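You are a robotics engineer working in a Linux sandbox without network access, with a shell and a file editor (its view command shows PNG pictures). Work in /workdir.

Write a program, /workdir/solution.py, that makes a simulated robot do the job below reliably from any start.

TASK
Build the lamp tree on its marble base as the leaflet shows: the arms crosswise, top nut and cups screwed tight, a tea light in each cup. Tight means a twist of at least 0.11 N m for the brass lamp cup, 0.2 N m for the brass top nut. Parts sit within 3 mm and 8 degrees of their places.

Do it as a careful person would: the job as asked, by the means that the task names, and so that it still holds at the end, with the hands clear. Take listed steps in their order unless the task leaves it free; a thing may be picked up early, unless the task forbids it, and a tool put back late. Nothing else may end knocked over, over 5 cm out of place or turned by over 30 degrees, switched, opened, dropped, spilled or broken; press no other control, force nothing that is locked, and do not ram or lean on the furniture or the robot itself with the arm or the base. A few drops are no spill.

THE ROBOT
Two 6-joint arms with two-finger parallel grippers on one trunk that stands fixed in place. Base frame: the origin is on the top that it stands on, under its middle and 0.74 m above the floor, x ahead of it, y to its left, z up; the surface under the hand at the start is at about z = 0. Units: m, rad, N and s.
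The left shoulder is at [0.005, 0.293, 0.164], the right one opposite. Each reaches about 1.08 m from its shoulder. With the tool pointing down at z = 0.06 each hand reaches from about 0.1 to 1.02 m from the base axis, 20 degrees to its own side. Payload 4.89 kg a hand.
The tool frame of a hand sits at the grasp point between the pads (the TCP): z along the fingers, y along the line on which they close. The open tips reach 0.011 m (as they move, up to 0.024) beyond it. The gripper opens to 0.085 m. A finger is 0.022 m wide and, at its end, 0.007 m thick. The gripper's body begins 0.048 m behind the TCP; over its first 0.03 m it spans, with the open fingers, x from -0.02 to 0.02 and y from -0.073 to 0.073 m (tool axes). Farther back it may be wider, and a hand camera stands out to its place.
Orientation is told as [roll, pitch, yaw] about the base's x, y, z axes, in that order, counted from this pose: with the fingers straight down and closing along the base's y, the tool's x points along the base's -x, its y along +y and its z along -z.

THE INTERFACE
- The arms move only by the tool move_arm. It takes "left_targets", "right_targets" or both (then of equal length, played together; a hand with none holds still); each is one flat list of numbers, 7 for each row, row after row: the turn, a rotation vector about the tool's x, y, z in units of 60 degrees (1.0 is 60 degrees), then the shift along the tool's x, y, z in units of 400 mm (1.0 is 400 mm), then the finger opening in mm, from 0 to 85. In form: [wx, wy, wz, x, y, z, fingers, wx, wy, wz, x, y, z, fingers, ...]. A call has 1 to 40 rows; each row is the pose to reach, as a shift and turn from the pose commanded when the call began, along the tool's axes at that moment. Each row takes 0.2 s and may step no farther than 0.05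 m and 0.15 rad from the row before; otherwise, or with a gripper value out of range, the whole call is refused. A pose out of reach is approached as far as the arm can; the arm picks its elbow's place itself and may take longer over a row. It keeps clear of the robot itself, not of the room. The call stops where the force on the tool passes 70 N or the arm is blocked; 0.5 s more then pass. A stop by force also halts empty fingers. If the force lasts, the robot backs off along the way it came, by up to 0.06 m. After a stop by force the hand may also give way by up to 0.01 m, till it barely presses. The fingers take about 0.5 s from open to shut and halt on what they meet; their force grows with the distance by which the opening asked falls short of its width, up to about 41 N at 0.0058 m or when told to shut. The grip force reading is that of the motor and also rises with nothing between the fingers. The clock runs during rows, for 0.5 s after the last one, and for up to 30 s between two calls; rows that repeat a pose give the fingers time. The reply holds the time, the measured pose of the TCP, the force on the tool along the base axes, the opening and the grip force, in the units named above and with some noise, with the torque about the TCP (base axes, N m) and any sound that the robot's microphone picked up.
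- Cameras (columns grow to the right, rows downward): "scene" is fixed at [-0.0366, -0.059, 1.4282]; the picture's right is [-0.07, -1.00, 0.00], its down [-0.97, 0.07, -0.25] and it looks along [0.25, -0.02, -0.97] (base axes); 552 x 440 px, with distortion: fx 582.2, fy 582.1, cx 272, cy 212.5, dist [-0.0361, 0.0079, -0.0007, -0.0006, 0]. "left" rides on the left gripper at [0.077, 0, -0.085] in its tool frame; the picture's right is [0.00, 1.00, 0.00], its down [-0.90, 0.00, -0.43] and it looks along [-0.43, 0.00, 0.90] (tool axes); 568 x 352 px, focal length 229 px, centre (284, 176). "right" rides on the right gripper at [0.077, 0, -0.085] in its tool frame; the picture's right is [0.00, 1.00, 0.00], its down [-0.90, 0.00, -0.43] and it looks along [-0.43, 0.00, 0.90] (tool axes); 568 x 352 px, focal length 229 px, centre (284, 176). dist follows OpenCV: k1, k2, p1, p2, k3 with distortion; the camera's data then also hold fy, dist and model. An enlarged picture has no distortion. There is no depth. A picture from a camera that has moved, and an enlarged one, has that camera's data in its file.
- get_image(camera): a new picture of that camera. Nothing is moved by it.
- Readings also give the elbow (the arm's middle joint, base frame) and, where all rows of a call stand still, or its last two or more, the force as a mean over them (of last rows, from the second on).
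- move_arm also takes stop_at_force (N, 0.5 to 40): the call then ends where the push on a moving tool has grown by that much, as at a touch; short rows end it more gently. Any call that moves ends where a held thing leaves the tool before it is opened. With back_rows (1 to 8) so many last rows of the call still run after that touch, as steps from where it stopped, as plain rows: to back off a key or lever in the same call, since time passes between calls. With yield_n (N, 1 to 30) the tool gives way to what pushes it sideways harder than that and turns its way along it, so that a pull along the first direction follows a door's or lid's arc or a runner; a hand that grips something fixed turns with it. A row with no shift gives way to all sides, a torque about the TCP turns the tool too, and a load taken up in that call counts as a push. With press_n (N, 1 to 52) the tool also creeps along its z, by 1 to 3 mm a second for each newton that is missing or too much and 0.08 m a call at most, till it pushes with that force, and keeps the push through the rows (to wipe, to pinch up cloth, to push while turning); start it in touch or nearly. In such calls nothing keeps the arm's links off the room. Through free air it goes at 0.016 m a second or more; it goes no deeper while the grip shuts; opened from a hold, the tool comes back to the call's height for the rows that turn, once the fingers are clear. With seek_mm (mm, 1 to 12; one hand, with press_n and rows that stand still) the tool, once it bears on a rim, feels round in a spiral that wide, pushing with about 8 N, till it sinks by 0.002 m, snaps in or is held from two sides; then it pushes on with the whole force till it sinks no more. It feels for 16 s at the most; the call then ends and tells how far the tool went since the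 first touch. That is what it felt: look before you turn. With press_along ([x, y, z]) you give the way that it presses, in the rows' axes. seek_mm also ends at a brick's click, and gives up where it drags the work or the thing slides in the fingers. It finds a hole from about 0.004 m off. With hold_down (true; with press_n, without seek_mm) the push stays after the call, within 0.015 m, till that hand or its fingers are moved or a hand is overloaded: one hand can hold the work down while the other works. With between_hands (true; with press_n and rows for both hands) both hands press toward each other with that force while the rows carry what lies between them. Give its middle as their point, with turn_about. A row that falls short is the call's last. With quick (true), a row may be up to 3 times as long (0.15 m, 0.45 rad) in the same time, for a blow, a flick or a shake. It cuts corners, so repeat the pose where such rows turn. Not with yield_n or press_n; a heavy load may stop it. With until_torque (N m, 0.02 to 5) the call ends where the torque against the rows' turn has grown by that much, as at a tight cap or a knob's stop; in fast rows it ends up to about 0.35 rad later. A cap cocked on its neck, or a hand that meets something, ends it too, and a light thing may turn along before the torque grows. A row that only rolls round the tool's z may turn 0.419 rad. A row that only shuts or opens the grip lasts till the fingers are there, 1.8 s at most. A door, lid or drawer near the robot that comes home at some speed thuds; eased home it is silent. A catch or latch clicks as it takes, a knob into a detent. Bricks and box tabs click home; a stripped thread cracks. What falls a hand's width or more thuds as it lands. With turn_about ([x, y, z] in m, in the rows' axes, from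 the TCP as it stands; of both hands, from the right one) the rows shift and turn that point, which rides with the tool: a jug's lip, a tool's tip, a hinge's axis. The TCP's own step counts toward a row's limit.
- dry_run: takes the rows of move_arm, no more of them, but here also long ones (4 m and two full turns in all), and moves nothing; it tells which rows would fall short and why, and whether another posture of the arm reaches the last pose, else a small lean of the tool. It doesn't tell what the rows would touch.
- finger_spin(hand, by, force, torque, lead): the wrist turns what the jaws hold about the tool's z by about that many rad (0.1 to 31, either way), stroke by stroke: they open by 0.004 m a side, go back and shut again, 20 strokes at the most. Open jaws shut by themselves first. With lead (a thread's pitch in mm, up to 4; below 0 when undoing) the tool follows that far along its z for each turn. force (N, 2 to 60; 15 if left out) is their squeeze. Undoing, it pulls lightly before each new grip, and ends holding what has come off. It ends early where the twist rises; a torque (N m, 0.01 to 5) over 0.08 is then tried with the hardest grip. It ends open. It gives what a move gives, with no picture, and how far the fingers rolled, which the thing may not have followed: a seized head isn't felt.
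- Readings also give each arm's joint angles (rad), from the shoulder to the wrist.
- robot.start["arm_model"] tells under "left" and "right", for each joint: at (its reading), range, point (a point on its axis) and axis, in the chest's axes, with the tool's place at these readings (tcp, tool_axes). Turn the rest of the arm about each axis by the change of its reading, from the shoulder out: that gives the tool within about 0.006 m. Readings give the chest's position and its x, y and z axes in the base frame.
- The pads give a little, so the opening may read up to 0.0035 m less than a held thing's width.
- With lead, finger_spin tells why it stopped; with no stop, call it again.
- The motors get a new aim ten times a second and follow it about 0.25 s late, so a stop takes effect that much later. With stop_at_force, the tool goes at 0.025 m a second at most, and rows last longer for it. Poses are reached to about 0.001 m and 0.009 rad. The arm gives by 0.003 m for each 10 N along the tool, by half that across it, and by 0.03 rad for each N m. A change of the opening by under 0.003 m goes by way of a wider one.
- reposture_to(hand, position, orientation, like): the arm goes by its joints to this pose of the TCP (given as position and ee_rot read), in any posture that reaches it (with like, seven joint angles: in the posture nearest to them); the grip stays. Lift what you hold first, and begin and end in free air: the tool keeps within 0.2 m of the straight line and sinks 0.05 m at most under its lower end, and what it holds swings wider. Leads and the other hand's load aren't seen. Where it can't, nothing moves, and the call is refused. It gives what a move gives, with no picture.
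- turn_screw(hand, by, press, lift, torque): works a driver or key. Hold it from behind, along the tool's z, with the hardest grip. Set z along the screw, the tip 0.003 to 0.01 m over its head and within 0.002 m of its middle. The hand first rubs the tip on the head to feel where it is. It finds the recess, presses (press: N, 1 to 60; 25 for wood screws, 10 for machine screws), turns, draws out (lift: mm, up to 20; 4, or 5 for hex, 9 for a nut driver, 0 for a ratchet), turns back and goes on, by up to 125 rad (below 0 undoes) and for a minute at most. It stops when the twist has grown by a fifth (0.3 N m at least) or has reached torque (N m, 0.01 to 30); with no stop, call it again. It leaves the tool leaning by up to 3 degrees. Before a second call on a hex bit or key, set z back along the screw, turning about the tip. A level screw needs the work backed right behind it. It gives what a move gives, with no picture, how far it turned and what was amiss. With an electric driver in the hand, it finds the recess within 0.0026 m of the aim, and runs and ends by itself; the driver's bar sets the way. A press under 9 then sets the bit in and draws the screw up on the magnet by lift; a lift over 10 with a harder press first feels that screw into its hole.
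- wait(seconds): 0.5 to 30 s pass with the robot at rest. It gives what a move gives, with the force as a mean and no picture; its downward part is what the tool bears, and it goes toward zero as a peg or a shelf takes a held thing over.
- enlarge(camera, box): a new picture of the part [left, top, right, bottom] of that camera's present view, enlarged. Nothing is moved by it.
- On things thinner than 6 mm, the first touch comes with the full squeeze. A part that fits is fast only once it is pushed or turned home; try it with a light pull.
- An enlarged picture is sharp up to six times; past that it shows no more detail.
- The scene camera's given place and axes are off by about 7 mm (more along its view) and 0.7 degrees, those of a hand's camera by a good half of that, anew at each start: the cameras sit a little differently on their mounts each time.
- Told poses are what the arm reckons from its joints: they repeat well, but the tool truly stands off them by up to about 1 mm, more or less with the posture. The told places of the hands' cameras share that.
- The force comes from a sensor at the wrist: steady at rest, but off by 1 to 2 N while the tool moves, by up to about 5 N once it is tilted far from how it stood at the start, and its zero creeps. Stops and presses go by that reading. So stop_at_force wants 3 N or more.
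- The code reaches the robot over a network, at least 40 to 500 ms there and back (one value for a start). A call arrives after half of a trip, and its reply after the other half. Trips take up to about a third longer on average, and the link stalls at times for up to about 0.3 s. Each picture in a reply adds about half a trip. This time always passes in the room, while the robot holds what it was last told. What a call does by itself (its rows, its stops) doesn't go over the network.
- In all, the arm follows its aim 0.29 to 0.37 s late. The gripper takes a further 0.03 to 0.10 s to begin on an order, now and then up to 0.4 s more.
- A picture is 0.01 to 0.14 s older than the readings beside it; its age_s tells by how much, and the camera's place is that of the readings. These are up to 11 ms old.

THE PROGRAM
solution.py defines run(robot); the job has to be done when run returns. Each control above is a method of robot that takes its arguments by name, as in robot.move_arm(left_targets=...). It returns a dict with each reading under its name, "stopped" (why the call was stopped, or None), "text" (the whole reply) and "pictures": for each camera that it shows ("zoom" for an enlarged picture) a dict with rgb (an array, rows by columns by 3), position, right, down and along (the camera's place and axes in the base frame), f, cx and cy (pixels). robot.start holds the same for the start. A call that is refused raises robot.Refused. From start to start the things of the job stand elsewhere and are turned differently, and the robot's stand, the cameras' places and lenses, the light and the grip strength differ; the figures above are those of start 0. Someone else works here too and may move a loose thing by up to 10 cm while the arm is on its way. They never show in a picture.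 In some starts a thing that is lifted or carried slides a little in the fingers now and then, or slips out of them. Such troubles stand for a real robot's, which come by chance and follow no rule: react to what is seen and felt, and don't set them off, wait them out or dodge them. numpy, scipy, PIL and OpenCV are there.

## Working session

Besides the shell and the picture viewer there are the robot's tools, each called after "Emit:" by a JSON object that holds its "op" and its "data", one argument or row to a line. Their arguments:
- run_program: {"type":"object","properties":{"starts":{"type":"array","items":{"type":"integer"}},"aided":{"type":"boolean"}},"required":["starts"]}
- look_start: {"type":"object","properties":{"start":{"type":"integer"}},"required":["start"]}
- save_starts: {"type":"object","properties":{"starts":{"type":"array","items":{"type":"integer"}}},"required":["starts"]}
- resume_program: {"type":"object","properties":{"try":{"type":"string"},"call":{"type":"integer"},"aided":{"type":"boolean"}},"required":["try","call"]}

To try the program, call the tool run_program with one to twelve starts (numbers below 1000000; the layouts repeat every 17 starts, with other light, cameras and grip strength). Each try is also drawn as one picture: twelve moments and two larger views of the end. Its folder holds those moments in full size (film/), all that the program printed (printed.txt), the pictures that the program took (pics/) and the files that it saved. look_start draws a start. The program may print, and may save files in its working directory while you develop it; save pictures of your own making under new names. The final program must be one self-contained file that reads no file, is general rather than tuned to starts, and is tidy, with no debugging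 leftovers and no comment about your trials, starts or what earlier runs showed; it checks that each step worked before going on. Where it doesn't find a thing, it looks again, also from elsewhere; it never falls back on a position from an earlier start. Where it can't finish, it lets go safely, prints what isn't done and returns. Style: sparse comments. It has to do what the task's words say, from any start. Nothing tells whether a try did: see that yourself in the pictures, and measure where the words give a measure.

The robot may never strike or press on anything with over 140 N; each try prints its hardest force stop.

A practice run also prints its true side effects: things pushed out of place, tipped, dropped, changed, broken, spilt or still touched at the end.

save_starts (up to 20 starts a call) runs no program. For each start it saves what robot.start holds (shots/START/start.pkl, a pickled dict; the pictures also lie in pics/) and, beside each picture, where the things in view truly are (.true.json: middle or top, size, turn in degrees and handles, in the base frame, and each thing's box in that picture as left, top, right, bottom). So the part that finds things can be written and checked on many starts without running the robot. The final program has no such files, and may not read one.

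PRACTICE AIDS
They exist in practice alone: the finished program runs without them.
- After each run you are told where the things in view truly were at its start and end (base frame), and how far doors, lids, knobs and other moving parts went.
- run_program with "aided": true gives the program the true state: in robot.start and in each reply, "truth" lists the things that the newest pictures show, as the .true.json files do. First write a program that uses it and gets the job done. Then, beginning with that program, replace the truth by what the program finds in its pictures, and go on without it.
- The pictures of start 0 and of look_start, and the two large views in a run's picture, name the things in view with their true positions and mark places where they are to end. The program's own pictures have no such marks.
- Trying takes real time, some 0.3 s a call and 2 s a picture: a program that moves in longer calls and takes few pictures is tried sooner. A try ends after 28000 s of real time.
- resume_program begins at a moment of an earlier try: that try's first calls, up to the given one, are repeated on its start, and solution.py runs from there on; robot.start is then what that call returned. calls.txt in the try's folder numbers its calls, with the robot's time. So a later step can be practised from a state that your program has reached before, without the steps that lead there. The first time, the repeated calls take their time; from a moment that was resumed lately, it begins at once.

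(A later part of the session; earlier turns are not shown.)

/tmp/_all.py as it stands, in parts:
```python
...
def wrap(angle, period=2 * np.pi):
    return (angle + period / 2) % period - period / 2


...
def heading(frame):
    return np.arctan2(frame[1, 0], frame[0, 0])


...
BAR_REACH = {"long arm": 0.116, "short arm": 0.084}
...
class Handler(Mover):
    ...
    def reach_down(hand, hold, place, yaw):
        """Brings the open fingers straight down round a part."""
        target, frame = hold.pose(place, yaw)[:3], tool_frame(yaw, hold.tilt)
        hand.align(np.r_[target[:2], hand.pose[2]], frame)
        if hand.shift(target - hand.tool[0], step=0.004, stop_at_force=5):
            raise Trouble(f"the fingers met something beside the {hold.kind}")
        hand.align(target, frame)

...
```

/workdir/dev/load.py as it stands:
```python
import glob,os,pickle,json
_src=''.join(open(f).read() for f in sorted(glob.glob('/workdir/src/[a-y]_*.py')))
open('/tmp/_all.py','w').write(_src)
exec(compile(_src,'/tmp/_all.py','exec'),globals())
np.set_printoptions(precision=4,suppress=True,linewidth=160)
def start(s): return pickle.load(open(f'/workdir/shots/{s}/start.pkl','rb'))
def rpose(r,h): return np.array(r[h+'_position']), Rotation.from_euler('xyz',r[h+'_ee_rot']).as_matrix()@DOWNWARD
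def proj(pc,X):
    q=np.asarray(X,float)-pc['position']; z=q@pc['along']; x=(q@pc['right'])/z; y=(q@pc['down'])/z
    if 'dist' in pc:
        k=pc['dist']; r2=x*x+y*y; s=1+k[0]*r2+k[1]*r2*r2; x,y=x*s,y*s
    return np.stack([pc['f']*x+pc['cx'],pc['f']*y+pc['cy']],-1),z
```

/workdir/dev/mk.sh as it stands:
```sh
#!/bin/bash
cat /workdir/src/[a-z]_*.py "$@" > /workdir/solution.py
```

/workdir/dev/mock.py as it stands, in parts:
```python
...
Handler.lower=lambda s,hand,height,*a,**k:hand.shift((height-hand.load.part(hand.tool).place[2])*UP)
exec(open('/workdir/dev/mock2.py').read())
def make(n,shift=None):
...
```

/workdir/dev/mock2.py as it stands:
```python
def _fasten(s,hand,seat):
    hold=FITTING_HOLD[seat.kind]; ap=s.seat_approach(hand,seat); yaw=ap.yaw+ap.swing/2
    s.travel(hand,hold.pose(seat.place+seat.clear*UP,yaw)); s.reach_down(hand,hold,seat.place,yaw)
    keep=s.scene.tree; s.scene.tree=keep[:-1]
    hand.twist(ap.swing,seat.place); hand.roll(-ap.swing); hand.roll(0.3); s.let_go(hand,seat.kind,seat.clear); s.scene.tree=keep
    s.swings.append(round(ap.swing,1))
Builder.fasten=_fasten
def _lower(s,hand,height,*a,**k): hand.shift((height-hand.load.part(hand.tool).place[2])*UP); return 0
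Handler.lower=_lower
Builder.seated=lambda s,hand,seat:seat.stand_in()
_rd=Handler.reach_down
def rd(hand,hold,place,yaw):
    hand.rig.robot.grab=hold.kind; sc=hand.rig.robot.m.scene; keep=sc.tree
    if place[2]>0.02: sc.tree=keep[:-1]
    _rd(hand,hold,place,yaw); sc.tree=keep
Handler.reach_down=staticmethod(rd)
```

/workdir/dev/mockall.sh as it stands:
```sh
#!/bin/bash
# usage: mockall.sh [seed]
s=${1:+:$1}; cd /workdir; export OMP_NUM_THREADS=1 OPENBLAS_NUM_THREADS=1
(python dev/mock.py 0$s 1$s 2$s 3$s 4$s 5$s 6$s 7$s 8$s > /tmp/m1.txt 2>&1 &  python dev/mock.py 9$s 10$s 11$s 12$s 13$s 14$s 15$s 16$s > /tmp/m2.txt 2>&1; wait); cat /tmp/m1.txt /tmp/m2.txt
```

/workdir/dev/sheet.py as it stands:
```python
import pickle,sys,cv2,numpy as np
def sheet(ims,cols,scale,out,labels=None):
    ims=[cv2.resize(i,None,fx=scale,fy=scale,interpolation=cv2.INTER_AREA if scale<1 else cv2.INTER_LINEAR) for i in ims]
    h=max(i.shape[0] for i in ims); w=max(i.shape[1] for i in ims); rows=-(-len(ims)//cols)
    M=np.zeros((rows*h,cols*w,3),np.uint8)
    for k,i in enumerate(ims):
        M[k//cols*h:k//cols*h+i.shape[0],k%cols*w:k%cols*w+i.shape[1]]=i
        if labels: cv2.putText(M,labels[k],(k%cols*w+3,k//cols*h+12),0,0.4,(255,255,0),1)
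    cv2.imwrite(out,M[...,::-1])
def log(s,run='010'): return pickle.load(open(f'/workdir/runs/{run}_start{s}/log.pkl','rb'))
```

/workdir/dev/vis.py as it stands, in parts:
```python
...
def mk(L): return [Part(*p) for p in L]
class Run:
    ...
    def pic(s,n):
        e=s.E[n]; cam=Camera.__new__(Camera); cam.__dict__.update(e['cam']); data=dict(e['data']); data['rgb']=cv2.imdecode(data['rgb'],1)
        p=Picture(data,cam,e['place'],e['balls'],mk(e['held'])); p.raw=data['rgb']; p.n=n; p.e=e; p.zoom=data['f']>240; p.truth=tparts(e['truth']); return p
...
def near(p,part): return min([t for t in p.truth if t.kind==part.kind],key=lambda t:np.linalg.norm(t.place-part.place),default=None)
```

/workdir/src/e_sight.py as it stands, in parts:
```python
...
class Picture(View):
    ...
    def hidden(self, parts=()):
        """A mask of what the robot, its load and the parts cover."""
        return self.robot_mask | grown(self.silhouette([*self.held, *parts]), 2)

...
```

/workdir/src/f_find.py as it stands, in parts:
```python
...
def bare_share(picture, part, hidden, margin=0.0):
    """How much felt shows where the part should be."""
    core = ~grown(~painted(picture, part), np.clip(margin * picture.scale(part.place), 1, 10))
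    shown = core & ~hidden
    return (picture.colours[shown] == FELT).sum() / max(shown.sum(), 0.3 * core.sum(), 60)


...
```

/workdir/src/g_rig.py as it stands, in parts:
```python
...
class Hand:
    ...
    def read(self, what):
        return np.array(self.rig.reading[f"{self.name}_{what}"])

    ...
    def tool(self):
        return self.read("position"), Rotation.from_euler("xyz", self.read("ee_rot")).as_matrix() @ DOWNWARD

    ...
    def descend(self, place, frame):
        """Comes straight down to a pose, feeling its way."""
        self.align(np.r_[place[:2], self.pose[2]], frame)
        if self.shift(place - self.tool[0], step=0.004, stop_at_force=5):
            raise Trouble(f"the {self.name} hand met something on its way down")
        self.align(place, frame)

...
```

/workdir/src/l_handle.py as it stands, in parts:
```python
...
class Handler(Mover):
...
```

```bash
cd /workdir && python - <<'E'
s=open('dev/mock2.py').read()
a=s.index('_rd=Handler.reach_down')
s=s[:a]+'''_pk=Handler.pick
def pk(s,hand,part,hold):
    hand.rig.robot.grab=hold.kind; return _pk(s,hand,part,hold)
Handler.pick=pk
def fit_tree(*a): return 0.9
'''
s=s.replace('''s.reach_down(hand,hold,seat.place,yaw)
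    keep=s.scene.tree; s.scene.tree=keep[:-1]
''','''keep=s.scene.tree; s.scene.tree=keep[:-1]
    hand.descend(*hold.tool(seat.place,yaw))
''')
open('dev/mock2.py','w').write(s)
E
time dev/mockall.sh 2>&1 | cut -c1-220
```

```text
0 None [0.24 0.04] ok cpu21 calls402 t695 0.0005 cup cup tea l 4.7 3.9 1.6 2.1 2.1 [0]
1 None [ 0.3  -0.02] ok cpu35 calls431 t755 0.0005 cup cup cup tea l tea l 4.7 4.7 2.6 2.1 2.1 [0]
2 None [0.32 0.1 ] ok cpu46 calls447 t789 0.0005 top n cup cup tea l tea l tea l 4.7 4.7 2.6 2.1 2.1 [0]
3 None [ 0.37 -0.01] ok cpu28 calls390 t670 0.0005 cup tea l tea l 4.7 4.7 3.1 2.1 2.1 [0]
4 None [ 0.18 -0.04] ok cpu35 calls418 t738 0.0005 cup tea l tea l tea l 4.7 0.5 4.7 2.1 2.1 [0]
5 None [0.28 0.03] ok cpu20 calls353 t627 0.0005 tea l 4.7 3.9 2.6 2.1 2.1 [0]
6 None [0.35 0.05] ok cpu25 calls378 t662 0.0005 cup tea l 4.7 4.7 3.9 2.1 2.1 [0]
7 None [ 0.26 -0.06] ok cpu37 calls427 t759 0.0005 cup cup cup tea l tea l 4.7 4.7 2.6 2.1 2.1 [0]
8 None [ 0.28 -0.02] ok cpu21 calls384 t658 0.0005 top n tea l tea l 4.7 4.7 2.1 2.1 2.1 [0]
9 None [ 0.22 -0.02] ok cpu29 calls367 t649 0.0005 cup tea l 4.7 2.6 3.9 2.1 2.1 [0]
10 None [0.24 0.01] ok cpu30 calls407 t720 0.0005 short cup tea l tea l 4.7 2.6 4.7 2.1 2.1 [0]
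11 None [0.25 0.01] ok cpu33 calls411 t721 0.0005 top n cup cup tea l 4.7 3.1 3.9 2.1 2.1 [0]
12 None [ 0.29 -0.29] ok cpu53 calls495 t868 0.0005 cup cup tea l tea l cup cup tea l 4.7 2.6 4.7 2.1 1.6 [0]
13 None [0.27 0.03] ok cpu23 calls370 t656 0.0005 tea l tea l 4.7 4.7 3.9 2.1 2.1 [0]
14 None [ 0.32 -0.06] ok cpu22 calls383 t668 0.0005 cup cup tea l 4.7 3.9 3.1 2.1 2.1 [0]
15 None [0.26 0.09] ok cpu29 calls409 t719 0.0005 cup cup cup tea l 4.7 3.9 4.7 2.1 2.1 [0]
16 None [ 0.41 -0.03] ok cpu29 calls408 t719 0.0005 cup tea l tea l tea l 4.7 4.7 2.1 2.1 2.1 [0]
real	4m31.572s
user	7m25.912s
sys	1m11.429s
```

```bash
cd /workdir && cat > /tmp/t.py <<'E'
exec(open('/workdir/dev/vis.py').read())
for name in sys.argv[1:] if 0 else ['022_start0','022_start2','022_start4','022_start12']:
    r=Run(name); out=[]
    for n,e in r.E.items():
        if any(f['doubt'][0]==0.007 and f['before'][0][0]=='base' for f in e['fits']) and len(e['tree'])>2:
            p=r.pic(n); tree=mk(e['tree']); t=time.process_time(); s=fit_tree(tree,p,0.007)
            b=near(p,tree[0]); 
            if b is None: continue
            o=f"{n}:{len(tree)} s{s:.2f} b{np.round((tree[0].place-b.place)[:2]*1000).astype(int)} y{np.degrees(wrap(heading(tree[0].frame)-heading(b.frame),np.pi/2)):.1f}"
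            for a in tree:
                if a.kind in BAR_REACH and near(p,a): o+=f" {np.degrees(wrap(heading(a.frame)-heading(near(p,a).frame),np.pi)):.1f}"
            o+=f" bare{bare_share(p,tree[0],p.hidden(tree[1:]),0.004):.3f}"
            out.append(o)
    print(name); print('\n'.join(' | '.join(out[i:i+3]) for i in range(0,len(out),3)))
E
python /tmp/t.py
```

```text
022_start0
50:3 s0.69 b[-1  0] y-0.4 -0.6 bare0.000 | 62:4 s0.55 b[-1 -1] y-0.4 -0.5 bare0.000 | 69:5 s0.52 b[ 0 -1] y-0.1 0.4 -0.2 bare0.000
77:6 s0.64 b[ 0 -1] y-0.7 -0.5 -0.0 bare0.000 | 85:7 s0.57 b[-1  0] y0.1 0.1 -0.7 bare0.000 | 93:8 s0.56 b[0 0] y-0.0 0.2 0.3 bare0.000
105:9 s0.59 b[-1  0] y-0.1 -0.7 0.2 bare0.000 | 113:10 s0.59 b[0 0] y-1.0 -0.7 -0.5 bare0.000 | 120:11 s0.54 b[0 0] y-1.0 -0.7 -0.0 bare0.000
127:12 s0.59 b[0 0] y-0.9 0.0 0.2 bare0.000 | 141:13 s0.30 b[-1  0] y-1.9 0.6 2.5 bare0.000 | 147:13 s0.29 b[0 0] y-0.5 1.9 2.9 bare0.000
154:13 s0.46 b[-1  0] y-0.6 0.0 2.8 bare0.000
022_start2
51:3 s0.80 b[0 1] y-0.1 -0.1 bare0.000 | 58:4 s0.70 b[0 1] y-0.3 -0.3 bare0.000 | 69:5 s0.75 b[0 2] y-0.2 -0.2 0.2 bare0.000
77:6 s0.65 b[0 1] y-0.2 0.5 0.1 bare0.000 | 85:7 s0.68 b[0 0] y-0.7 -0.7 -0.9 bare0.000 | 94:8 s0.63 b[1 1] y-0.7 0.0 -0.4 bare0.000
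107:9 s0.60 b[0 0] y-0.7 -0.5 0.4 bare0.000 | 115:10 s0.52 b[1 0] y-0.7 -1.2 0.5 bare0.000 | 126:11 s0.55 b[1 2] y-0.7 -0.6 0.4 bare0.000
143:12 s0.53 b[0 1] y-0.8 -0.3 0.4 bare0.000 | 158:13 s0.48 b[0 1] y-0.7 0.5 2.5 bare0.000 | 164:13 s0.44 b[ 1 -1] y-1.1 1.6 1.1 bare0.000
171:13 s0.45 b[0 0] y-1.2 -0.7 1.1 bare0.000
022_start4
49:3 s0.75 b[-1  0] y-0.1 -0.1 bare0.000 | 56:4 s0.65 b[1 0] y0.4 0.6 bare0.000 | 63:5 s0.67 b[0 0] y0.7 0.1 -0.0 bare0.000
71:6 s0.82 b[0 0] y0.5 0.4 0.6 bare0.000 | 79:7 s0.78 b[ 0 -1] y0.6 1.1 0.1 bare0.000 | 87:8 s0.56 b[ 0 -1] y-1.0 -0.7 -0.9 bare0.000
022_start12
73:3 s0.87 b[-1  0] y-0.3 -0.1 bare0.000 | 80:4 s0.57 b[1 0] y-0.1 -0.2 bare0.000 | 90:5 s0.84 b[0 0] y-0.1 -0.2 -0.1 bare0.000
98:6 s0.57 b[0 0] y-0.1 -0.9 0.6 bare0.000 | 107:7 s0.46 b[1 0] y-0.5 1.9 0.3 bare0.000 | 119:8 s0.58 b[1 0] y-0.2 -0.4 0.3 bare0.000
131:9 s0.50 b[0 1] y-0.7 0.2 -0.1 bare0.000 | 143:10 s0.48 b[-1  2] y-0.7 1.8 -0.4 bare0.000 | 150:11 s0.58 b[0 1] y-0.6 0.2 -1.5 bare0.000
157:12 s0.59 b[0 0] y-0.6 -0.4 -1.4 bare0.000 | 171:13 s0.42 b[0 0] y-0.7 1.8 -0.4 bare0.000 | 176:13 s0.54 b[0 0] y-0.8 -0.4 -0.3 bare0.000
184:13 s0.65 b[0 0] y-0.8 -0.8 0.5 bare0.000 | 190:13 s0.68 b[0 0] y-0.9 -0.9 0.4 bare0.000
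```

```bash
cd /workdir && dev/mk.sh dev/dbg.py dev/r2.py && python -c "import ast;ast.parse(open('solution.py').read())"
```

```text
(no output)
```

Emit:
{"op": "run_program", "data": {
  "starts": [20,21,22,23,25,26,27,28,30,31,32,33],
  "aided": true
}}

```text
start 20: the program ran to its end; ended at 1920 s after 1237 calls; force stops 0; side effects: none; picture: runs/023_start20/film.png
truly, at the start (base frame, m): marble lamp base middle [0.37, -0.012, 0.084], turned -85.0 degrees; long lamp arm middle [0.449, 0.276, 0.012], turned -83.0 degrees; tea light middle [0.21, -0.029, 0.009], turned -54.0 degrees; tea light middle [0.449, -0.219, 0.009], turned -62.0 degrees; green bead middle [0.139, 0.147, 0.028], turned 142.0 degrees; short lamp arm middle [0.323, 0.312, 0.012], turned -109.0 degrees; tea light middle [0.434, -0.128, 0.009], turned -2.0 degrees; tea light middle [0.087, -0.266, 0.009], turned -129.0 degrees; brass lamp cup middle [0.241, -0.169, 0.012], turned -104.0 degrees; brass lamp cup middle [0.337, -0.14, 0.012], turned 40.0 degrees; brass lamp cup middle [0.302, -0.337, 0.012], turned 154.0 degrees; brass lamp cup middle [0.487, 0.004, 0.012], turned 17.0 degrees; brass top nut middle [0.312, 0.107, 0.023], turned 44.0 degrees; lamp tree leaflet middle [0.635, 0.0, 0.133], turned -90.0 degrees; painted pine box middle [0.423, 0.5, 0.013], turned -88.0 degrees; painted swivel lid middle [0.423, 0.588, 0.03], turned to 130.0 degrees (shut 0.0, open 135.0)
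truly, at the end (base frame, m): marble lamp base middle [0.37, -0.012, 0.084], turned -85.0 degrees; red bead middle [0.37, -0.012, 0.052], turned 86.0 degrees; long lamp arm middle [0.37, -0.012, 0.083], turned 2.0 degrees; tea light middle [0.21, -0.029, 0.009], turned -54.0 degrees; tea light middle [0.449, -0.219, 0.009], turned -62.0 degrees; green bead middle [0.37, -0.011, 0.114], turned 138.0 degrees; short lamp arm middle [0.37, -0.012, 0.153], turned -89.0 degrees; tea light middle [0.434, -0.128, 0.009], turned -2.0 degrees; tea light middle [0.087, -0.266, 0.009], turned -129.0 degrees; brass lamp cup middle [0.47, -0.009, 0.099], turned 151.0 degrees; brass lamp cup middle [0.371, -0.08, 0.168], turned -58.0 degrees; brass lamp cup middle [0.27, -0.015, 0.099], turned 168.0 degrees; brass lamp cup middle [0.487, 0.004, 0.012], turned 17.0 degrees; brass top nut middle [0.37, -0.012, 0.18], turned -72.0 degrees
truly, parts that move: painted swivel lid turns from 0 (shut) to 135 (open) degrees: 130 at the start, 130 to 130 on the way, 130 at the end
no cup was found; trying again
no cup was found; trying again
no cup was found; trying again
no cup was found; trying again
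no cup was found; trying again
no cup was found; trying again
Giving up: no cup was found. Not done: 1 x cup, 4 x tea light.
clock 1920.0

start 21: the program ran to its end; ended at 1077 s after 703 calls; force stops 0; side effects: none; picture: runs/023_start21/film.png
truly, at the start (base frame, m): marble lamp base middle [0.183, -0.039, 0.084], turned 167.0 degrees; red bead middle [0.392, 0.095, 0.02], turned 93.0 degrees; long lamp arm middle [0.479, 0.16, 0.012], turned -87.0 degrees; tea light middle [0.316, -0.261, 0.009], turned -171.0 degrees; tea light middle [0.137, -0.247, 0.009], turned -142.0 degrees; green bead middle [0.244, 0.153, 0.028], turned -100.0 degrees; short lamp arm middle [0.363, 0.243, 0.012], turned -98.0 degrees; tea light middle [0.303, -0.096, 0.009], turned 42.0 degrees; tea light middle [0.415, -0.28, 0.009], turned 95.0 degrees; brass lamp cup middle [0.4, -0.06, 0.012], turned 95.0 degrees; brass lamp cup middle [0.597, -0.292, 0.012], turned 68.0 degrees; brass lamp cup middle [0.321, 0.025, 0.012], turned 86.0 degrees; brass lamp cup middle [0.348, -0.366, 0.012], turned 141.0 degrees; brass top nut middle [0.121, 0.16, 0.023], turned 27.0 degrees; lamp tree leaflet middle [0.635, 0.0, 0.133], turned -90.0 degrees
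truly, at the end (base frame, m): marble lamp base middle [0.183, -0.039, 0.084], turned 167.0 degrees; red bead middle [0.183, -0.04, 0.052], turned 93.0 degrees; long lamp arm middle [0.183, -0.039, 0.084], turned -103.0 degrees; tea light middle [0.316, -0.261, 0.009], turned -171.0 degrees; tea light middle [0.137, -0.247, 0.009], turned -142.0 degrees; green bead middle [0.183, -0.04, 0.115], turned -100.0 degrees; short lamp arm middle [0.183, -0.039, 0.154], turned -13.0 degrees; tea light middle [0.303, -0.096, 0.009], turned 42.0 degrees; tea light middle [0.415, -0.28, 0.009], turned 95.0 degrees; brass lamp cup middle [0.4, -0.06, 0.012], turned 95.0 degrees; brass lamp cup middle [0.597, -0.292, 0.012], turned 68.0 degrees; brass lamp cup middle [0.321, 0.025, 0.012], turned 86.0 degrees; brass lamp cup middle [0.348, -0.366, 0.012], turned 141.0 degrees; brass top nut middle [0.137, 0.11, 0.011], turned 10.0 degrees
truly, parts that move: painted swivel lid turns from 0 (shut) to 135 (open) degrees: 130 at the start, 130 to 130 on the way, 130 at the end
the long arm slipped out of the fingers; trying again
the top nut slipped out of the fingers; trying again
no top nut was found; trying again
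no top nut was found; trying again
no top nut was found; trying again
no top nut was found; trying again
no top nut was found; trying again
Giving up: no top nut was found. Not done: 1 x top nut, 4 x cup, 4 x tea light.
clock 1077.4

start 22: the program ran to its end; ended at 1726 s after 1125 calls; force stops 0; side effects: none; picture: runs/023_start22/film.png
truly, at the start (base frame, m): marble lamp base middle [0.278, 0.026, 0.084], turned 91.0 degrees; red bead middle [0.146, 0.096, 0.02], turned 6.0 degrees; long lamp arm middle [0.447, 0.188, 0.012], turned 98.0 degrees; tea light middle [0.082, -0.095, 0.009], turned -25.0 degrees; tea light middle [0.18, -0.236, 0.009], turned -104.0 degrees; green bead middle [0.397, -0.072, 0.028], turned 120.0 degrees; short lamp arm middle [0.36, 0.243, 0.012], turned 87.0 degrees; tea light middle [0.449, -0.287, 0.009], turned 37.0 degrees; tea light middle [0.228, -0.125, 0.009], turned 81.0 degrees; brass lamp cup middle [0.369, -0.285, 0.012], turned 166.0 degrees; brass lamp cup middle [0.595, -0.338, 0.012], turned -69.0 degrees; brass lamp cup middle [0.351, -0.149, 0.012], turned 129.0 degrees; brass lamp cup middle [0.254, -0.209, 0.012], turned -81.0 degrees; brass top nut middle [0.294, 0.297, 0.023], turned -116.0 degrees; lamp tree leaflet middle [0.632, -0.001, 0.133], turned -89.0 degrees
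truly, at the end (base frame, m): marble lamp base middle [0.277, 0.026, 0.084], turned 90.0 degrees; red bead middle [0.277, 0.026, 0.052], turned 3.0 degrees; long lamp arm middle [0.277, 0.025, 0.083], turned 87.0 degrees; tea light middle [0.344, 0.02, 0.178], turned 20.0 degrees; tea light middle [0.209, 0.031, 0.178], turned -104.0 degrees; green bead middle [0.278, 0.026, 0.114], turned 115.0 degrees; short lamp arm middle [0.277, 0.026, 0.153], turned -4.0 degrees; tea light middle [0.272, -0.074, 0.109], turned 67.0 degrees; tea light middle [0.283, 0.124, 0.109], turned 80.0 degrees; brass lamp cup middle [0.272, -0.074, 0.099], turned -143.0 degrees; brass lamp cup middle [0.345, 0.02, 0.168], turned -93.0 degrees; brass lamp cup middle [0.282, 0.125, 0.099], turned -98.0 degrees; brass lamp cup middle [0.209, 0.031, 0.168], turned -75.0 degrees; brass top nut middle [0.277, 0.026, 0.18], turned -143.0 degrees
The lamp tree is finished.
clock 1726.0

start 23: the program ran to its end; ended at 1710 s after 1199 calls; force stops 0; side effects: none; picture: runs/023_start23/film.png
truly, at the start (base frame, m): marble lamp base middle [0.347, 0.046, 0.084], turned 76.0 degrees; red bead middle [0.331, -0.115, 0.02], turned -108.0 degrees; long lamp arm middle [0.418, 0.307, 0.012], turned 92.0 degrees; tea light middle [0.337, -0.359, 0.009], turned -117.0 degrees; tea light middle [0.215, -0.102, 0.009], turned -43.0 degrees; green bead middle [0.193, 0.254, 0.028], turned 68.0 degrees; short lamp arm middle [0.329, 0.237, 0.012], turned 67.0 degrees; tea light middle [0.137, -0.197, 0.009], turned 173.0 degrees; tea light middle [0.357, -0.216, 0.009], turned 125.0 degrees; brass lamp cup middle [0.222, -0.182, 0.012], turned 165.0 degrees; brass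 lamp cup middle [0.221, -0.349, 0.012], turned 61.0 degrees; brass lamp cup middle [0.201, 0.106, 0.012], turned -143.0 degrees; brass lamp cup middle [0.276, -0.258, 0.012], turned 147.0 degrees; brass top nut middle [0.222, 0.168, 0.023], turned 90.0 degrees; lamp tree leaflet middle [0.585, 0.0, 0.133], turned -90.0 degrees
truly, at the end (base frame, m): marble lamp base middle [0.347, 0.045, 0.084], turned 76.0 degrees; red bead middle [0.347, 0.045, 0.052], turned -110.0 degrees; long lamp arm middle [0.347, 0.045, 0.083], turned 73.0 degrees; tea light middle [0.411, 0.025, 0.178], turned -123.0 degrees; tea light middle [0.376, 0.141, 0.109], turned -27.0 degrees; green bead middle [0.347, 0.046, 0.114], turned 64.0 degrees; short lamp arm middle [0.347, 0.045, 0.153], turned -18.0 degrees; tea light middle [0.282, 0.066, 0.178], turned 173.0 degrees; tea light middle [0.317, -0.049, 0.109], turned 125.0 degrees; brass lamp cup middle [0.411, 0.024, 0.168], turned 172.0 degrees; brass lamp cup middle [0.282, 0.066, 0.168], turned 17.0 degrees; brass lamp cup middle [0.376, 0.141, 0.099], turned 141.0 degrees; brass lamp cup middle [0.317, -0.05, 0.099], turned -154.0 degrees; brass top nut middle [0.347, 0.045, 0.18], turned 37.0 degrees
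The lamp tree is finished.
clock 1709.6

start 25: the program ran to its end; ended at 2456 s after 1442 calls; force stops 0; side effects: none; picture: runs/023_start25/film.png
truly, at the start (base frame, m): marble lamp base middle [0.281, -0.019, 0.084], turned -54.0 degrees; red bead middle [0.14, 0.134, 0.02], turned -137.0 degrees; long lamp arm middle [0.409, 0.158, 0.012], turned -86.0 degrees; tea light middle [0.233, -0.363, 0.009], turned 130.0 degrees; tea light middle [0.132, -0.202, 0.009], turned 156.0 degrees; green bead middle [0.063, 0.222, 0.028], turned -23.0 degrees; short lamp arm middle [0.32, 0.223, 0.012], turned -77.0 degrees; tea light middle [0.525, -0.348, 0.009], turned 115.0 degrees; tea light middle [0.42, -0.048, 0.009], turned 41.0 degrees; brass lamp cup middle [0.121, 0.031, 0.012], turned 126.0 degrees; brass lamp cup middle [0.397, -0.197, 0.012], turned 120.0 degrees; brass lamp cup middle [0.353, -0.383, 0.012], turned 7.0 degrees; brass lamp cup middle [0.36, -0.275, 0.012], turned 173.0 degrees; brass top nut middle [0.212, 0.361, 0.023], turned 115.0 degrees; lamp tree leaflet middle [0.583, -0.084, 0.133], turned -91.0 degrees
truly, at the end (base frame, m): marble lamp base middle [0.281, -0.019, 0.084], turned -54.0 degrees; red bead middle [0.281, -0.018, 0.052], turned -138.0 degrees; long lamp arm middle [0.281, -0.019, 0.083], turned 32.0 degrees; tea light middle [0.246, 0.039, 0.178], turned 116.0 degrees; tea light middle [0.317, -0.076, 0.178], turned 156.0 degrees; green bead middle [0.281, -0.019, 0.114], turned -27.0 degrees; short lamp arm middle [0.281, -0.019, 0.153], turned -58.0 degrees; tea light middle [0.366, 0.035, 0.109], turned 93.0 degrees; tea light middle [0.196, -0.072, 0.109], turned 41.0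 degrees; brass lamp cup middle [0.365, 0.035, 0.099], turned 141.0 degrees; brass lamp cup middle [0.317, -0.077, 0.168], turned 105.0 degrees; brass lamp cup middle [0.196, -0.072, 0.099], turned 28.0 degrees; brass lamp cup middle [0.245, 0.039, 0.168], turned -68.0 degrees; brass top nut middle [0.281, -0.019, 0.18], turned 95.0 degrees
truly, parts that move: painted swivel lid turns from 0 (shut) to 135 (open) degrees: 130 at the start, 130 to 130 on the way, 130 at the end
no green bead was found; trying again
no green bead was found; trying again
The lamp tree is finished.
clock 2455.6

start 26: the program ran to its end; ended at 1736 s after 1214 calls; force stops 0; side effects: none; picture: runs/023_start26/film.png
truly, at the start (base frame, m): marble lamp base middle [0.22, -0.019, 0.084], turned 172.0 degrees; red bead middle [0.205, 0.16, 0.02], turned -179.0 degrees; long lamp arm middle [0.476, 0.251, 0.012], turned -94.0 degrees; tea light middle [0.377, -0.307, 0.009], turned 173.0 degrees; tea light middle [0.483, -0.195, 0.009], turned -167.0 degrees; green bead middle [0.184, 0.373, 0.028], turned -123.0 degrees; short lamp arm middle [0.353, 0.15, 0.012], turned 179.0 degrees; tea light middle [0.161, -0.242, 0.009], turned 8.0 degrees; tea light middle [0.27, -0.139, 0.009], turned 65.0 degrees; brass lamp cup middle [0.343, -0.07, 0.012], turned -67.0 degrees; brass lamp cup middle [0.431, -0.103, 0.012], turned 85.0 degrees; brass lamp cup middle [0.471, -0.001, 0.012], turned 91.0 degrees; brass lamp cup middle [0.357, -0.214, 0.012], turned 106.0 degrees; brass top nut middle [0.119, 0.09, 0.023], turned -156.0 degrees; lamp tree leaflet middle [0.635, 0.0, 0.133], turned -90.0 degrees
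truly, at the end (base frame, m): marble lamp base middle [0.22, -0.019, 0.084], turned 172.0 degrees; red bead middle [0.221, -0.018, 0.052], turned 176.0 degrees; long lamp arm middle [0.22, -0.019, 0.083], turned -11.0 degrees; tea light middle [0.233, 0.048, 0.178], turned 173.0 degrees; tea light middle [0.318, -0.037, 0.109], turned -173.0 degrees; green bead middle [0.221, -0.019, 0.114], turned -126.0 degrees; short lamp arm middle [0.22, -0.019, 0.153], turned -102.0 degrees; tea light middle [0.207, -0.085, 0.178], turned 9.0 degrees; tea light middle [0.122, 0.0, 0.109], turned 72.0 degrees; brass lamp cup middle [0.234, 0.048, 0.168], turned -157.0 degrees; brass lamp cup middle [0.318, -0.037, 0.099], turned 91.0 degrees; brass lamp cup middle [0.122, 0.0, 0.099], turned 99.0 degrees; brass lamp cup middle [0.206, -0.085, 0.168], turned 0.0 degrees; brass top nut middle [0.22, -0.019, 0.18], turned 57.0 degrees
truly, parts that move: painted swivel lid turns from 0 (shut) to 135 (open) degrees: 130 at the start, 130 to 130 on the way, 130 at the end
the cup slipped out of the fingers; trying again
the tea light is not in its place; trying again
The lamp tree is finished.
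clock 1736.4

start 27: the program ran to its end; ended at 1892 s after 1216 calls; force stops 0; side effects: none; picture: runs/023_start27/film.png
truly, at the start (base frame, m): marble lamp base middle [0.239, 0.007, 0.084], turned -112.0 degrees; red bead middle [0.418, -0.027, 0.02], turned 12.0 degrees; long lamp arm middle [0.46, 0.226, 0.012], turned -83.0 degrees; tea light middle [0.493, -0.33, 0.009], turned 153.0 degrees; green bead middle [0.281, 0.393, 0.028], turned 65.0 degrees; short lamp arm middle [0.356, 0.274, 0.012], turned -87.0 degrees; tea light middle [0.348, -0.401, 0.009], turned -25.0 degrees; tea light middle [0.327, -0.181, 0.009], turned 109.0 degrees; brass lamp cup middle [0.253, -0.192, 0.012], turned 12.0 degrees; brass lamp cup middle [0.473, -0.197, 0.012], turned -91.0 degrees; brass lamp cup middle [0.403, 0.065, 0.012], turned 170.0 degrees; brass top nut middle [0.298, 0.257, 0.023], turned -170.0 degrees; lamp tree leaflet middle [0.615, -0.018, 0.133], turned -88.0 degrees; painted pine box middle [0.423, 0.5, 0.013], turned -88.0 degrees
truly, at the end (base frame, m): marble lamp base middle [0.239, 0.008, 0.084], turned -112.0 degrees; red bead middle [0.238, 0.007, 0.052], turned 10.0 degrees; long lamp arm middle [0.239, 0.008, 0.083], turned -26.0 degrees; tea light middle [0.208, -0.053, 0.178], turned -136.0 degrees; tea light middle [0.149, 0.051, 0.109], turned 153.0 degrees; green bead middle [0.238, 0.007, 0.114], turned 61.0 degrees; short lamp arm middle [0.239, 0.008, 0.153], turned -117.0 degrees; tea light middle [0.27, 0.068, 0.178], turned -26.0 degrees; tea light middle [0.328, -0.037, 0.109], turned 116.0 degrees; brass lamp cup middle [0.149, 0.052, 0.099], turned 48.0 degrees; brass lamp cup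 middle [0.269, 0.068, 0.168], turned -69.0 degrees; brass lamp cup middle [0.208, -0.053, 0.168], turned 159.0 degrees; brass lamp cup middle [0.329, -0.037, 0.099], turned 108.0 degrees; brass top nut middle [0.239, 0.008, 0.18], turned -163.0 degrees
The lamp tree is finished.
clock 1891.6

start 28: the program ran to its end; ended at 2346 s after 1193 calls; force stops 1, the hardest at 70 N; side effects: none; picture: runs/023_start28/film.png
truly, at the start (base frame, m): marble lamp base middle [0.249, 0.012, 0.084], turned -93.0 degrees; red bead middle [0.337, 0.182, 0.02], turned -78.0 degrees; long lamp arm middle [0.091, 0.157, 0.012], turned -73.0 degrees; tea light middle [0.312, -0.343, 0.009], turned 11.0 degrees; tea light middle [0.153, -0.1, 0.009], turned -87.0 degrees; green bead middle [0.101, -0.042, 0.028], turned -83.0 degrees; short lamp arm middle [0.434, 0.338, 0.012], turned -108.0 degrees; tea light middle [0.443, -0.253, 0.009], turned 145.0 degrees; brass lamp cup middle [0.276, -0.249, 0.012], turned -53.0 degrees; brass lamp cup middle [0.192, -0.277, 0.012], turned 1.0 degrees; brass lamp cup middle [0.364, 0.049, 0.012], turned -69.0 degrees; brass lamp cup middle [0.28, -0.159, 0.012], turned 144.0 degrees; brass top nut middle [0.177, 0.265, 0.023], turned 99.0 degrees; lamp tree leaflet middle [0.519, 0.019, 0.133], turned -88.0 degrees
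truly, at the end (base frame, m): marble lamp base middle [0.25, 0.013, 0.084], turned -93.0 degrees; red bead middle [0.25, 0.013, 0.052], turned -88.0 degrees; long lamp arm middle [0.25, 0.013, 0.083], turned -7.0 degrees; tea light middle [0.259, 0.08, 0.178], turned 11.0 degrees; tea light middle [0.349, 0.0, 0.109], turned -102.0 degrees; green bead middle [0.249, 0.013, 0.114], turned -88.0 degrees; short lamp arm middle [0.25, 0.013, 0.153], turned -98.0 degrees; tea light middle [0.151, 0.025, 0.109], turned 153.0 degrees; tea light middle [0.067, -0.285, 0.009], turned 1.0 degrees; brass lamp cup middle [0.349, 0.001, 0.099], turned 63.0 degrees; brass lamp cup middle [0.259, 0.08, 0.168], turned 61.0 degrees; brass lamp cup middle [0.241, -0.055, 0.168], turned 123.0 degrees; brass lamp cup middle [0.15, 0.025, 0.099], turned 121.0 degrees; brass top nut middle [0.25, 0.013, 0.18], turned 89.0 degrees
truly, parts that move: painted swivel lid turns from 0 (shut) to 135 (open) degrees: 130 at the start, 130 to 130 on the way, 130 at the end
the cup is tight but not down on its seat; trying again
the left arm was stopped on its way; trying again
no hand can get at the tea light; trying again
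no hand can get at the tea light; trying again
no hand can get at the tea light; trying again
no hand can get at the tea light; trying again
no hand can get at the tea light; trying again
no hand can get at the tea light; trying again
Giving up: no hand can get at the tea light. Not done: 1 x tea light.
^^^^^^^^^^^^^^^^^^^^^^^^^^^^^^^^^^^^^^
  File "solution.py", line 2046, in ps
    return _ps(s,st,tries)
  File "solution.py", line 1872, in persist
    return step(mishaps)
  File "solution.py", line 2044, in st
    if D.troubles>9: raise Abort()
                     ^^^^^^^^^^^^^
<run_path>.Abort

clock 2345.5

start 30: the program ran to its end; ended at 1597 s after 1057 calls; force stops 0; side effects: lamp cup is still touched; picture: runs/023_start30/film.png
truly, at the start (base frame, m): marble lamp base middle [0.269, 0.032, 0.084], turned -116.0 degrees; red bead middle [0.316, 0.165, 0.02], turned 3.0 degrees; long lamp arm middle [0.472, 0.158, 0.012], turned -100.0 degrees; tea light middle [0.422, -0.122, 0.009], turned 45.0 degrees; tea light middle [0.282, -0.363, 0.009], turned 129.0 degrees; green bead middle [0.318, 0.242, 0.028], turned -18.0 degrees; short lamp arm middle [0.391, 0.329, 0.012], turned 166.0 degrees; tea light middle [0.143, -0.302, 0.009], turned -127.0 degrees; tea light middle [0.495, -0.113, 0.009], turned -175.0 degrees; brass lamp cup middle [0.192, -0.155, 0.012], turned -129.0 degrees; brass lamp cup middle [0.467, -0.008, 0.012], turned -176.0 degrees; brass lamp cup middle [0.446, -0.199, 0.012], turned -3.0 degrees; brass lamp cup middle [0.573, -0.296, 0.012], turned -127.0 degrees; brass top nut middle [0.554, 0.248, 0.023], turned 91.0 degrees; lamp tree leaflet middle [0.635, 0.0, 0.133], turned -90.0 degrees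; painted pine box middle [0.423, 0.5, 0.013], turned -88.0 degrees
truly, at the end (base frame, m): marble lamp base middle [0.269, 0.032, 0.084], turned -116.0 degrees; red bead middle [0.27, 0.031, 0.052], turned 1.0 degrees; long lamp arm middle [0.269, 0.032, 0.083], turned -119.0 degrees; tea light middle [0.422, -0.122, 0.009], turned 45.0 degrees; tea light middle [0.282, -0.363, 0.009], turned 129.0 degrees; green bead middle [0.269, 0.031, 0.114], turned -22.0 degrees; short lamp arm middle [0.269, 0.032, 0.153], turned 150.0 degrees; tea light middle [0.143, -0.302, 0.009], turned -127.0 degrees; tea light middle [0.495, -0.113, 0.009], turned -175.0 degrees; brass lamp cup middle [0.318, 0.119, 0.099], turned 48.0 degrees; brass lamp cup middle [0.421, 0.024, 0.014], turned -143.0 degrees; brass lamp cup middle [0.22, -0.055, 0.099], turned 0.0 degrees; brass lamp cup middle [0.328, -0.002, 0.168], turned -155.0 degrees; brass top nut middle [0.269, 0.032, 0.18], turned 155.0 degrees; lamp tree leaflet middle [0.635, 0.0, 0.133], turned -90.0 degrees; red pot middle [0.323, 0.455, 0.009], turned -90.0 degrees
truly, parts that move: painted swivel lid turns from 0 (shut) to 135 (open) degrees: 130 at the start, 130 to 130 on the way, 130 at the end
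the fingers missed the cup; trying again
the cup slipped out of the fingers; trying again
the cup found nothing to rest on; trying again
the cup found nothing to rest on; trying again
the cup found nothing to rest on; trying again
the cup found nothing to rest on; trying again
the cup found nothing to rest on; trying again
Giving up: the cup found nothing to rest on. Not done: 1 x cup, 4 x tea light.
the cup found nothing to rest on; trying again
^^^^^^^^^^^^^^^^^^^^^^^^^^^^^^^^^^^^^^
  File "solution.py", line 2046, in ps
    return _ps(s,st,tries)
  File "solution.py", line 1872, in persist
    return step(mishaps)
  File "solution.py", line 2044, in st
    if D.troubles>9: raise Abort()
                     ^^^^^^^^^^^^^
<run_path>.Abort

clock 1596.9

start 31: the program ran to its end; ended at 1880 s after 1226 calls; force stops 0; side effects: none; picture: runs/023_start31/film.png
truly, at the start (base frame, m): marble lamp base middle [0.322, -0.063, 0.084], turned 30.0 degrees; red bead middle [0.166, 0.022, 0.02], turned 10.0 degrees; long lamp arm middle [0.454, 0.208, 0.012], turned -88.0 degrees; tea light middle [0.393, -0.266, 0.009], turned -167.0 degrees; tea light middle [0.469, -0.365, 0.009], turned 174.0 degrees; green bead middle [0.176, 0.324, 0.028], turned -59.0 degrees; short lamp arm middle [0.36, 0.174, 0.012], turned -97.0 degrees; tea light middle [0.156, -0.19, 0.009], turned -61.0 degrees; tea light middle [0.471, -0.034, 0.009], turned -2.0 degrees; brass lamp cup middle [0.267, 0.069, 0.012], turned -83.0 degrees; brass lamp cup middle [0.19, -0.118, 0.012], turned 11.0 degrees; brass lamp cup middle [0.463, -0.21, 0.012], turned 30.0 degrees; brass lamp cup middle [0.242, -0.424, 0.012], turned -55.0 degrees; brass top nut middle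 [0.181, 0.193, 0.023], turned -3.0 degrees; lamp tree leaflet middle [0.63, -0.043, 0.133], turned -90.0 degrees
truly, at the end (base frame, m): marble lamp base middle [0.321, -0.062, 0.084], turned 30.0 degrees; red bead middle [0.322, -0.063, 0.052], turned 8.0 degrees; long lamp arm middle [0.321, -0.062, 0.083], turned -154.0 degrees; tea light middle [0.232, -0.106, 0.109], turned -168.0 degrees; tea light middle [0.411, -0.018, 0.109], turned 174.0 degrees; green bead middle [0.322, -0.062, 0.114], turned -63.0 degrees; short lamp arm middle [0.321, -0.062, 0.153], turned -64.0 degrees; tea light middle [0.292, 0.0, 0.178], turned -76.0 degrees; tea light middle [0.351, -0.124, 0.178], turned -25.0 degrees; brass lamp cup middle [0.232, -0.106, 0.099], turned 21.0 degrees; brass lamp cup middle [0.351, -0.124, 0.168], turned 123.0 degrees; brass lamp cup middle [0.411, -0.018, 0.099], turned -173.0 degrees; brass lamp cup middle [0.292, -0.001, 0.168], turned 57.0 degrees; brass top nut middle [0.321, -0.062, 0.18], turned -21.0 degrees
truly, parts that move: painted swivel lid turns from 0 (shut) to 135 (open) degrees: 130 at the start, 130 to 130 on the way, 130 at the end
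The lamp tree is finished.
clock 1880.0

start 32: the program ran to its end; ended at 2062 s after 1109 calls; force stops 0; side effects: none; picture: runs/023_start32/film.png
truly, at the start (base frame, m): marble lamp base middle [0.264, 0.091, 0.084], turned -70.0 degrees; red bead middle [0.117, 0.196, 0.02], turned -72.0 degrees; long lamp arm middle [0.442, 0.318, 0.012], turned 92.0 degrees; tea light middle [0.563, -0.347, 0.009], turned 78.0 degrees; tea light middle [0.487, -0.188, 0.009], turned 75.0 degrees; green bead middle [0.323, 0.38, 0.028], turned 106.0 degrees; short lamp arm middle [0.322, 0.305, 0.012], turned 167.0 degrees; tea light middle [0.26, -0.1, 0.009], turned 156.0 degrees; tea light middle [0.354, -0.147, 0.009], turned 155.0 degrees; brass lamp cup middle [0.327, -0.295, 0.012], turned 50.0 degrees; brass lamp cup middle [0.2, -0.321, 0.012], turned 129.0 degrees; brass lamp cup middle [0.348, -0.042, 0.012], turned -71.0 degrees; brass lamp cup middle [0.377, -0.218, 0.012], turned -107.0 degrees; brass top nut middle [0.387, 0.218, 0.023], turned 178.0 degrees; lamp tree leaflet middle [0.635, 0.0, 0.133], turned -90.0 degrees
truly, at the end (base frame, m): marble lamp base middle [0.264, 0.09, 0.084], turned -71.0 degrees; red bead middle [0.264, 0.09, 0.052], turned -74.0 degrees; long lamp arm middle [0.264, 0.09, 0.083], turned 106.0 degrees; tea light middle [0.198, 0.073, 0.178], turned 78.0 degrees; tea light middle [0.236, 0.186, 0.109], turned -179.0 degrees; green bead middle [0.263, 0.09, 0.114], turned 101.0 degrees; short lamp arm middle [0.264, 0.09, 0.153], turned -165.0 degrees; tea light middle [0.33, 0.107, 0.178], turned 155.0 degrees; tea light middle [0.29, -0.006, 0.109], turned 155.0 degrees; brass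 lamp cup middle [0.291, -0.006, 0.099], turned 125.0 degrees; brass lamp cup middle [0.198, 0.073, 0.168], turned 99.0 degrees; brass lamp cup middle [0.236, 0.187, 0.099], turned -132.0 degrees; brass lamp cup middle [0.33, 0.108, 0.168], turned -63.0 degrees; brass top nut middle [0.264, 0.09, 0.18], turned 125.0 degrees
truly, parts that move: painted swivel lid turns from 0 (shut) to 135 (open) degrees: 130 at the start, 130 to 130 on the way, 130 at the end
The lamp tree is finished.
clock 2061.5

start 33: the program ran to its end; ended at 1832 s after 1196 calls; force stops 0; side effects: none; picture: runs/023_start33/film.png
truly, at the start (base frame, m): marble lamp base middle [0.408, -0.034, 0.084], turned 38.0 degrees; red bead middle [0.334, 0.314, 0.02], turned -119.0 degrees; long lamp arm middle [0.472, 0.313, 0.012], turned 53.0 degrees; tea light middle [0.326, -0.304, 0.009], turned -48.0 degrees; tea light middle [0.448, -0.375, 0.009], turned 32.0 degrees; green bead middle [0.213, 0.303, 0.028], turned 26.0 degrees; short lamp arm middle [0.192, 0.029, 0.012], turned -169.0 degrees; tea light middle [0.276, -0.067, 0.009], turned -29.0 degrees; brass lamp cup middle [0.537, -0.268, 0.012], turned 80.0 degrees; brass lamp cup middle [0.287, -0.225, 0.012], turned -15.0 degrees; brass lamp cup middle [0.409, -0.255, 0.012], turned 28.0 degrees; brass lamp cup middle [0.257, -0.366, 0.012], turned 0.0 degrees; brass top nut middle [0.5, 0.119, 0.023], turned -39.0 degrees; lamp tree leaflet middle [0.633, -0.014, 0.133], turned -90.0 degrees
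truly, at the end (base frame, m): marble lamp base middle [0.408, -0.034, 0.084], turned 38.0 degrees; red bead middle [0.408, -0.034, 0.052], turned -91.0 degrees; long lamp arm middle [0.408, -0.034, 0.083], turned 35.0 degrees; tea light middle [0.325, -0.09, 0.109], turned -48.0 degrees; tea light middle [0.445, -0.091, 0.178], turned 25.0 degrees; green bead middle [0.408, -0.034, 0.114], turned 22.0 degrees; short lamp arm middle [0.408, -0.034, 0.153], turned 123.0 degrees; tea light middle [0.371, 0.023, 0.178], turned -90.0 degrees; tea light middle [0.491, 0.022, 0.109], turned 10.0 degrees; brass lamp cup middle [0.445, -0.091, 0.168], turned 109.0 degrees; brass lamp cup middle [0.49, 0.023, 0.099], turned -16.0 degrees; brass lamp cup middle [0.326, -0.091, 0.099], turned 50.0 degrees; brass lamp cup middle [0.371, 0.023, 0.168], turned 60.0 degrees; brass top nut middle [0.408, -0.034, 0.18], turned -86.0 degrees
truly, parts that move: painted swivel lid turns from 0 (shut) to 135 (open) degrees: 130 at the start, 130 to 130 on the way, 130 at the end
The lamp tree is finished.
clock 1831.7
```

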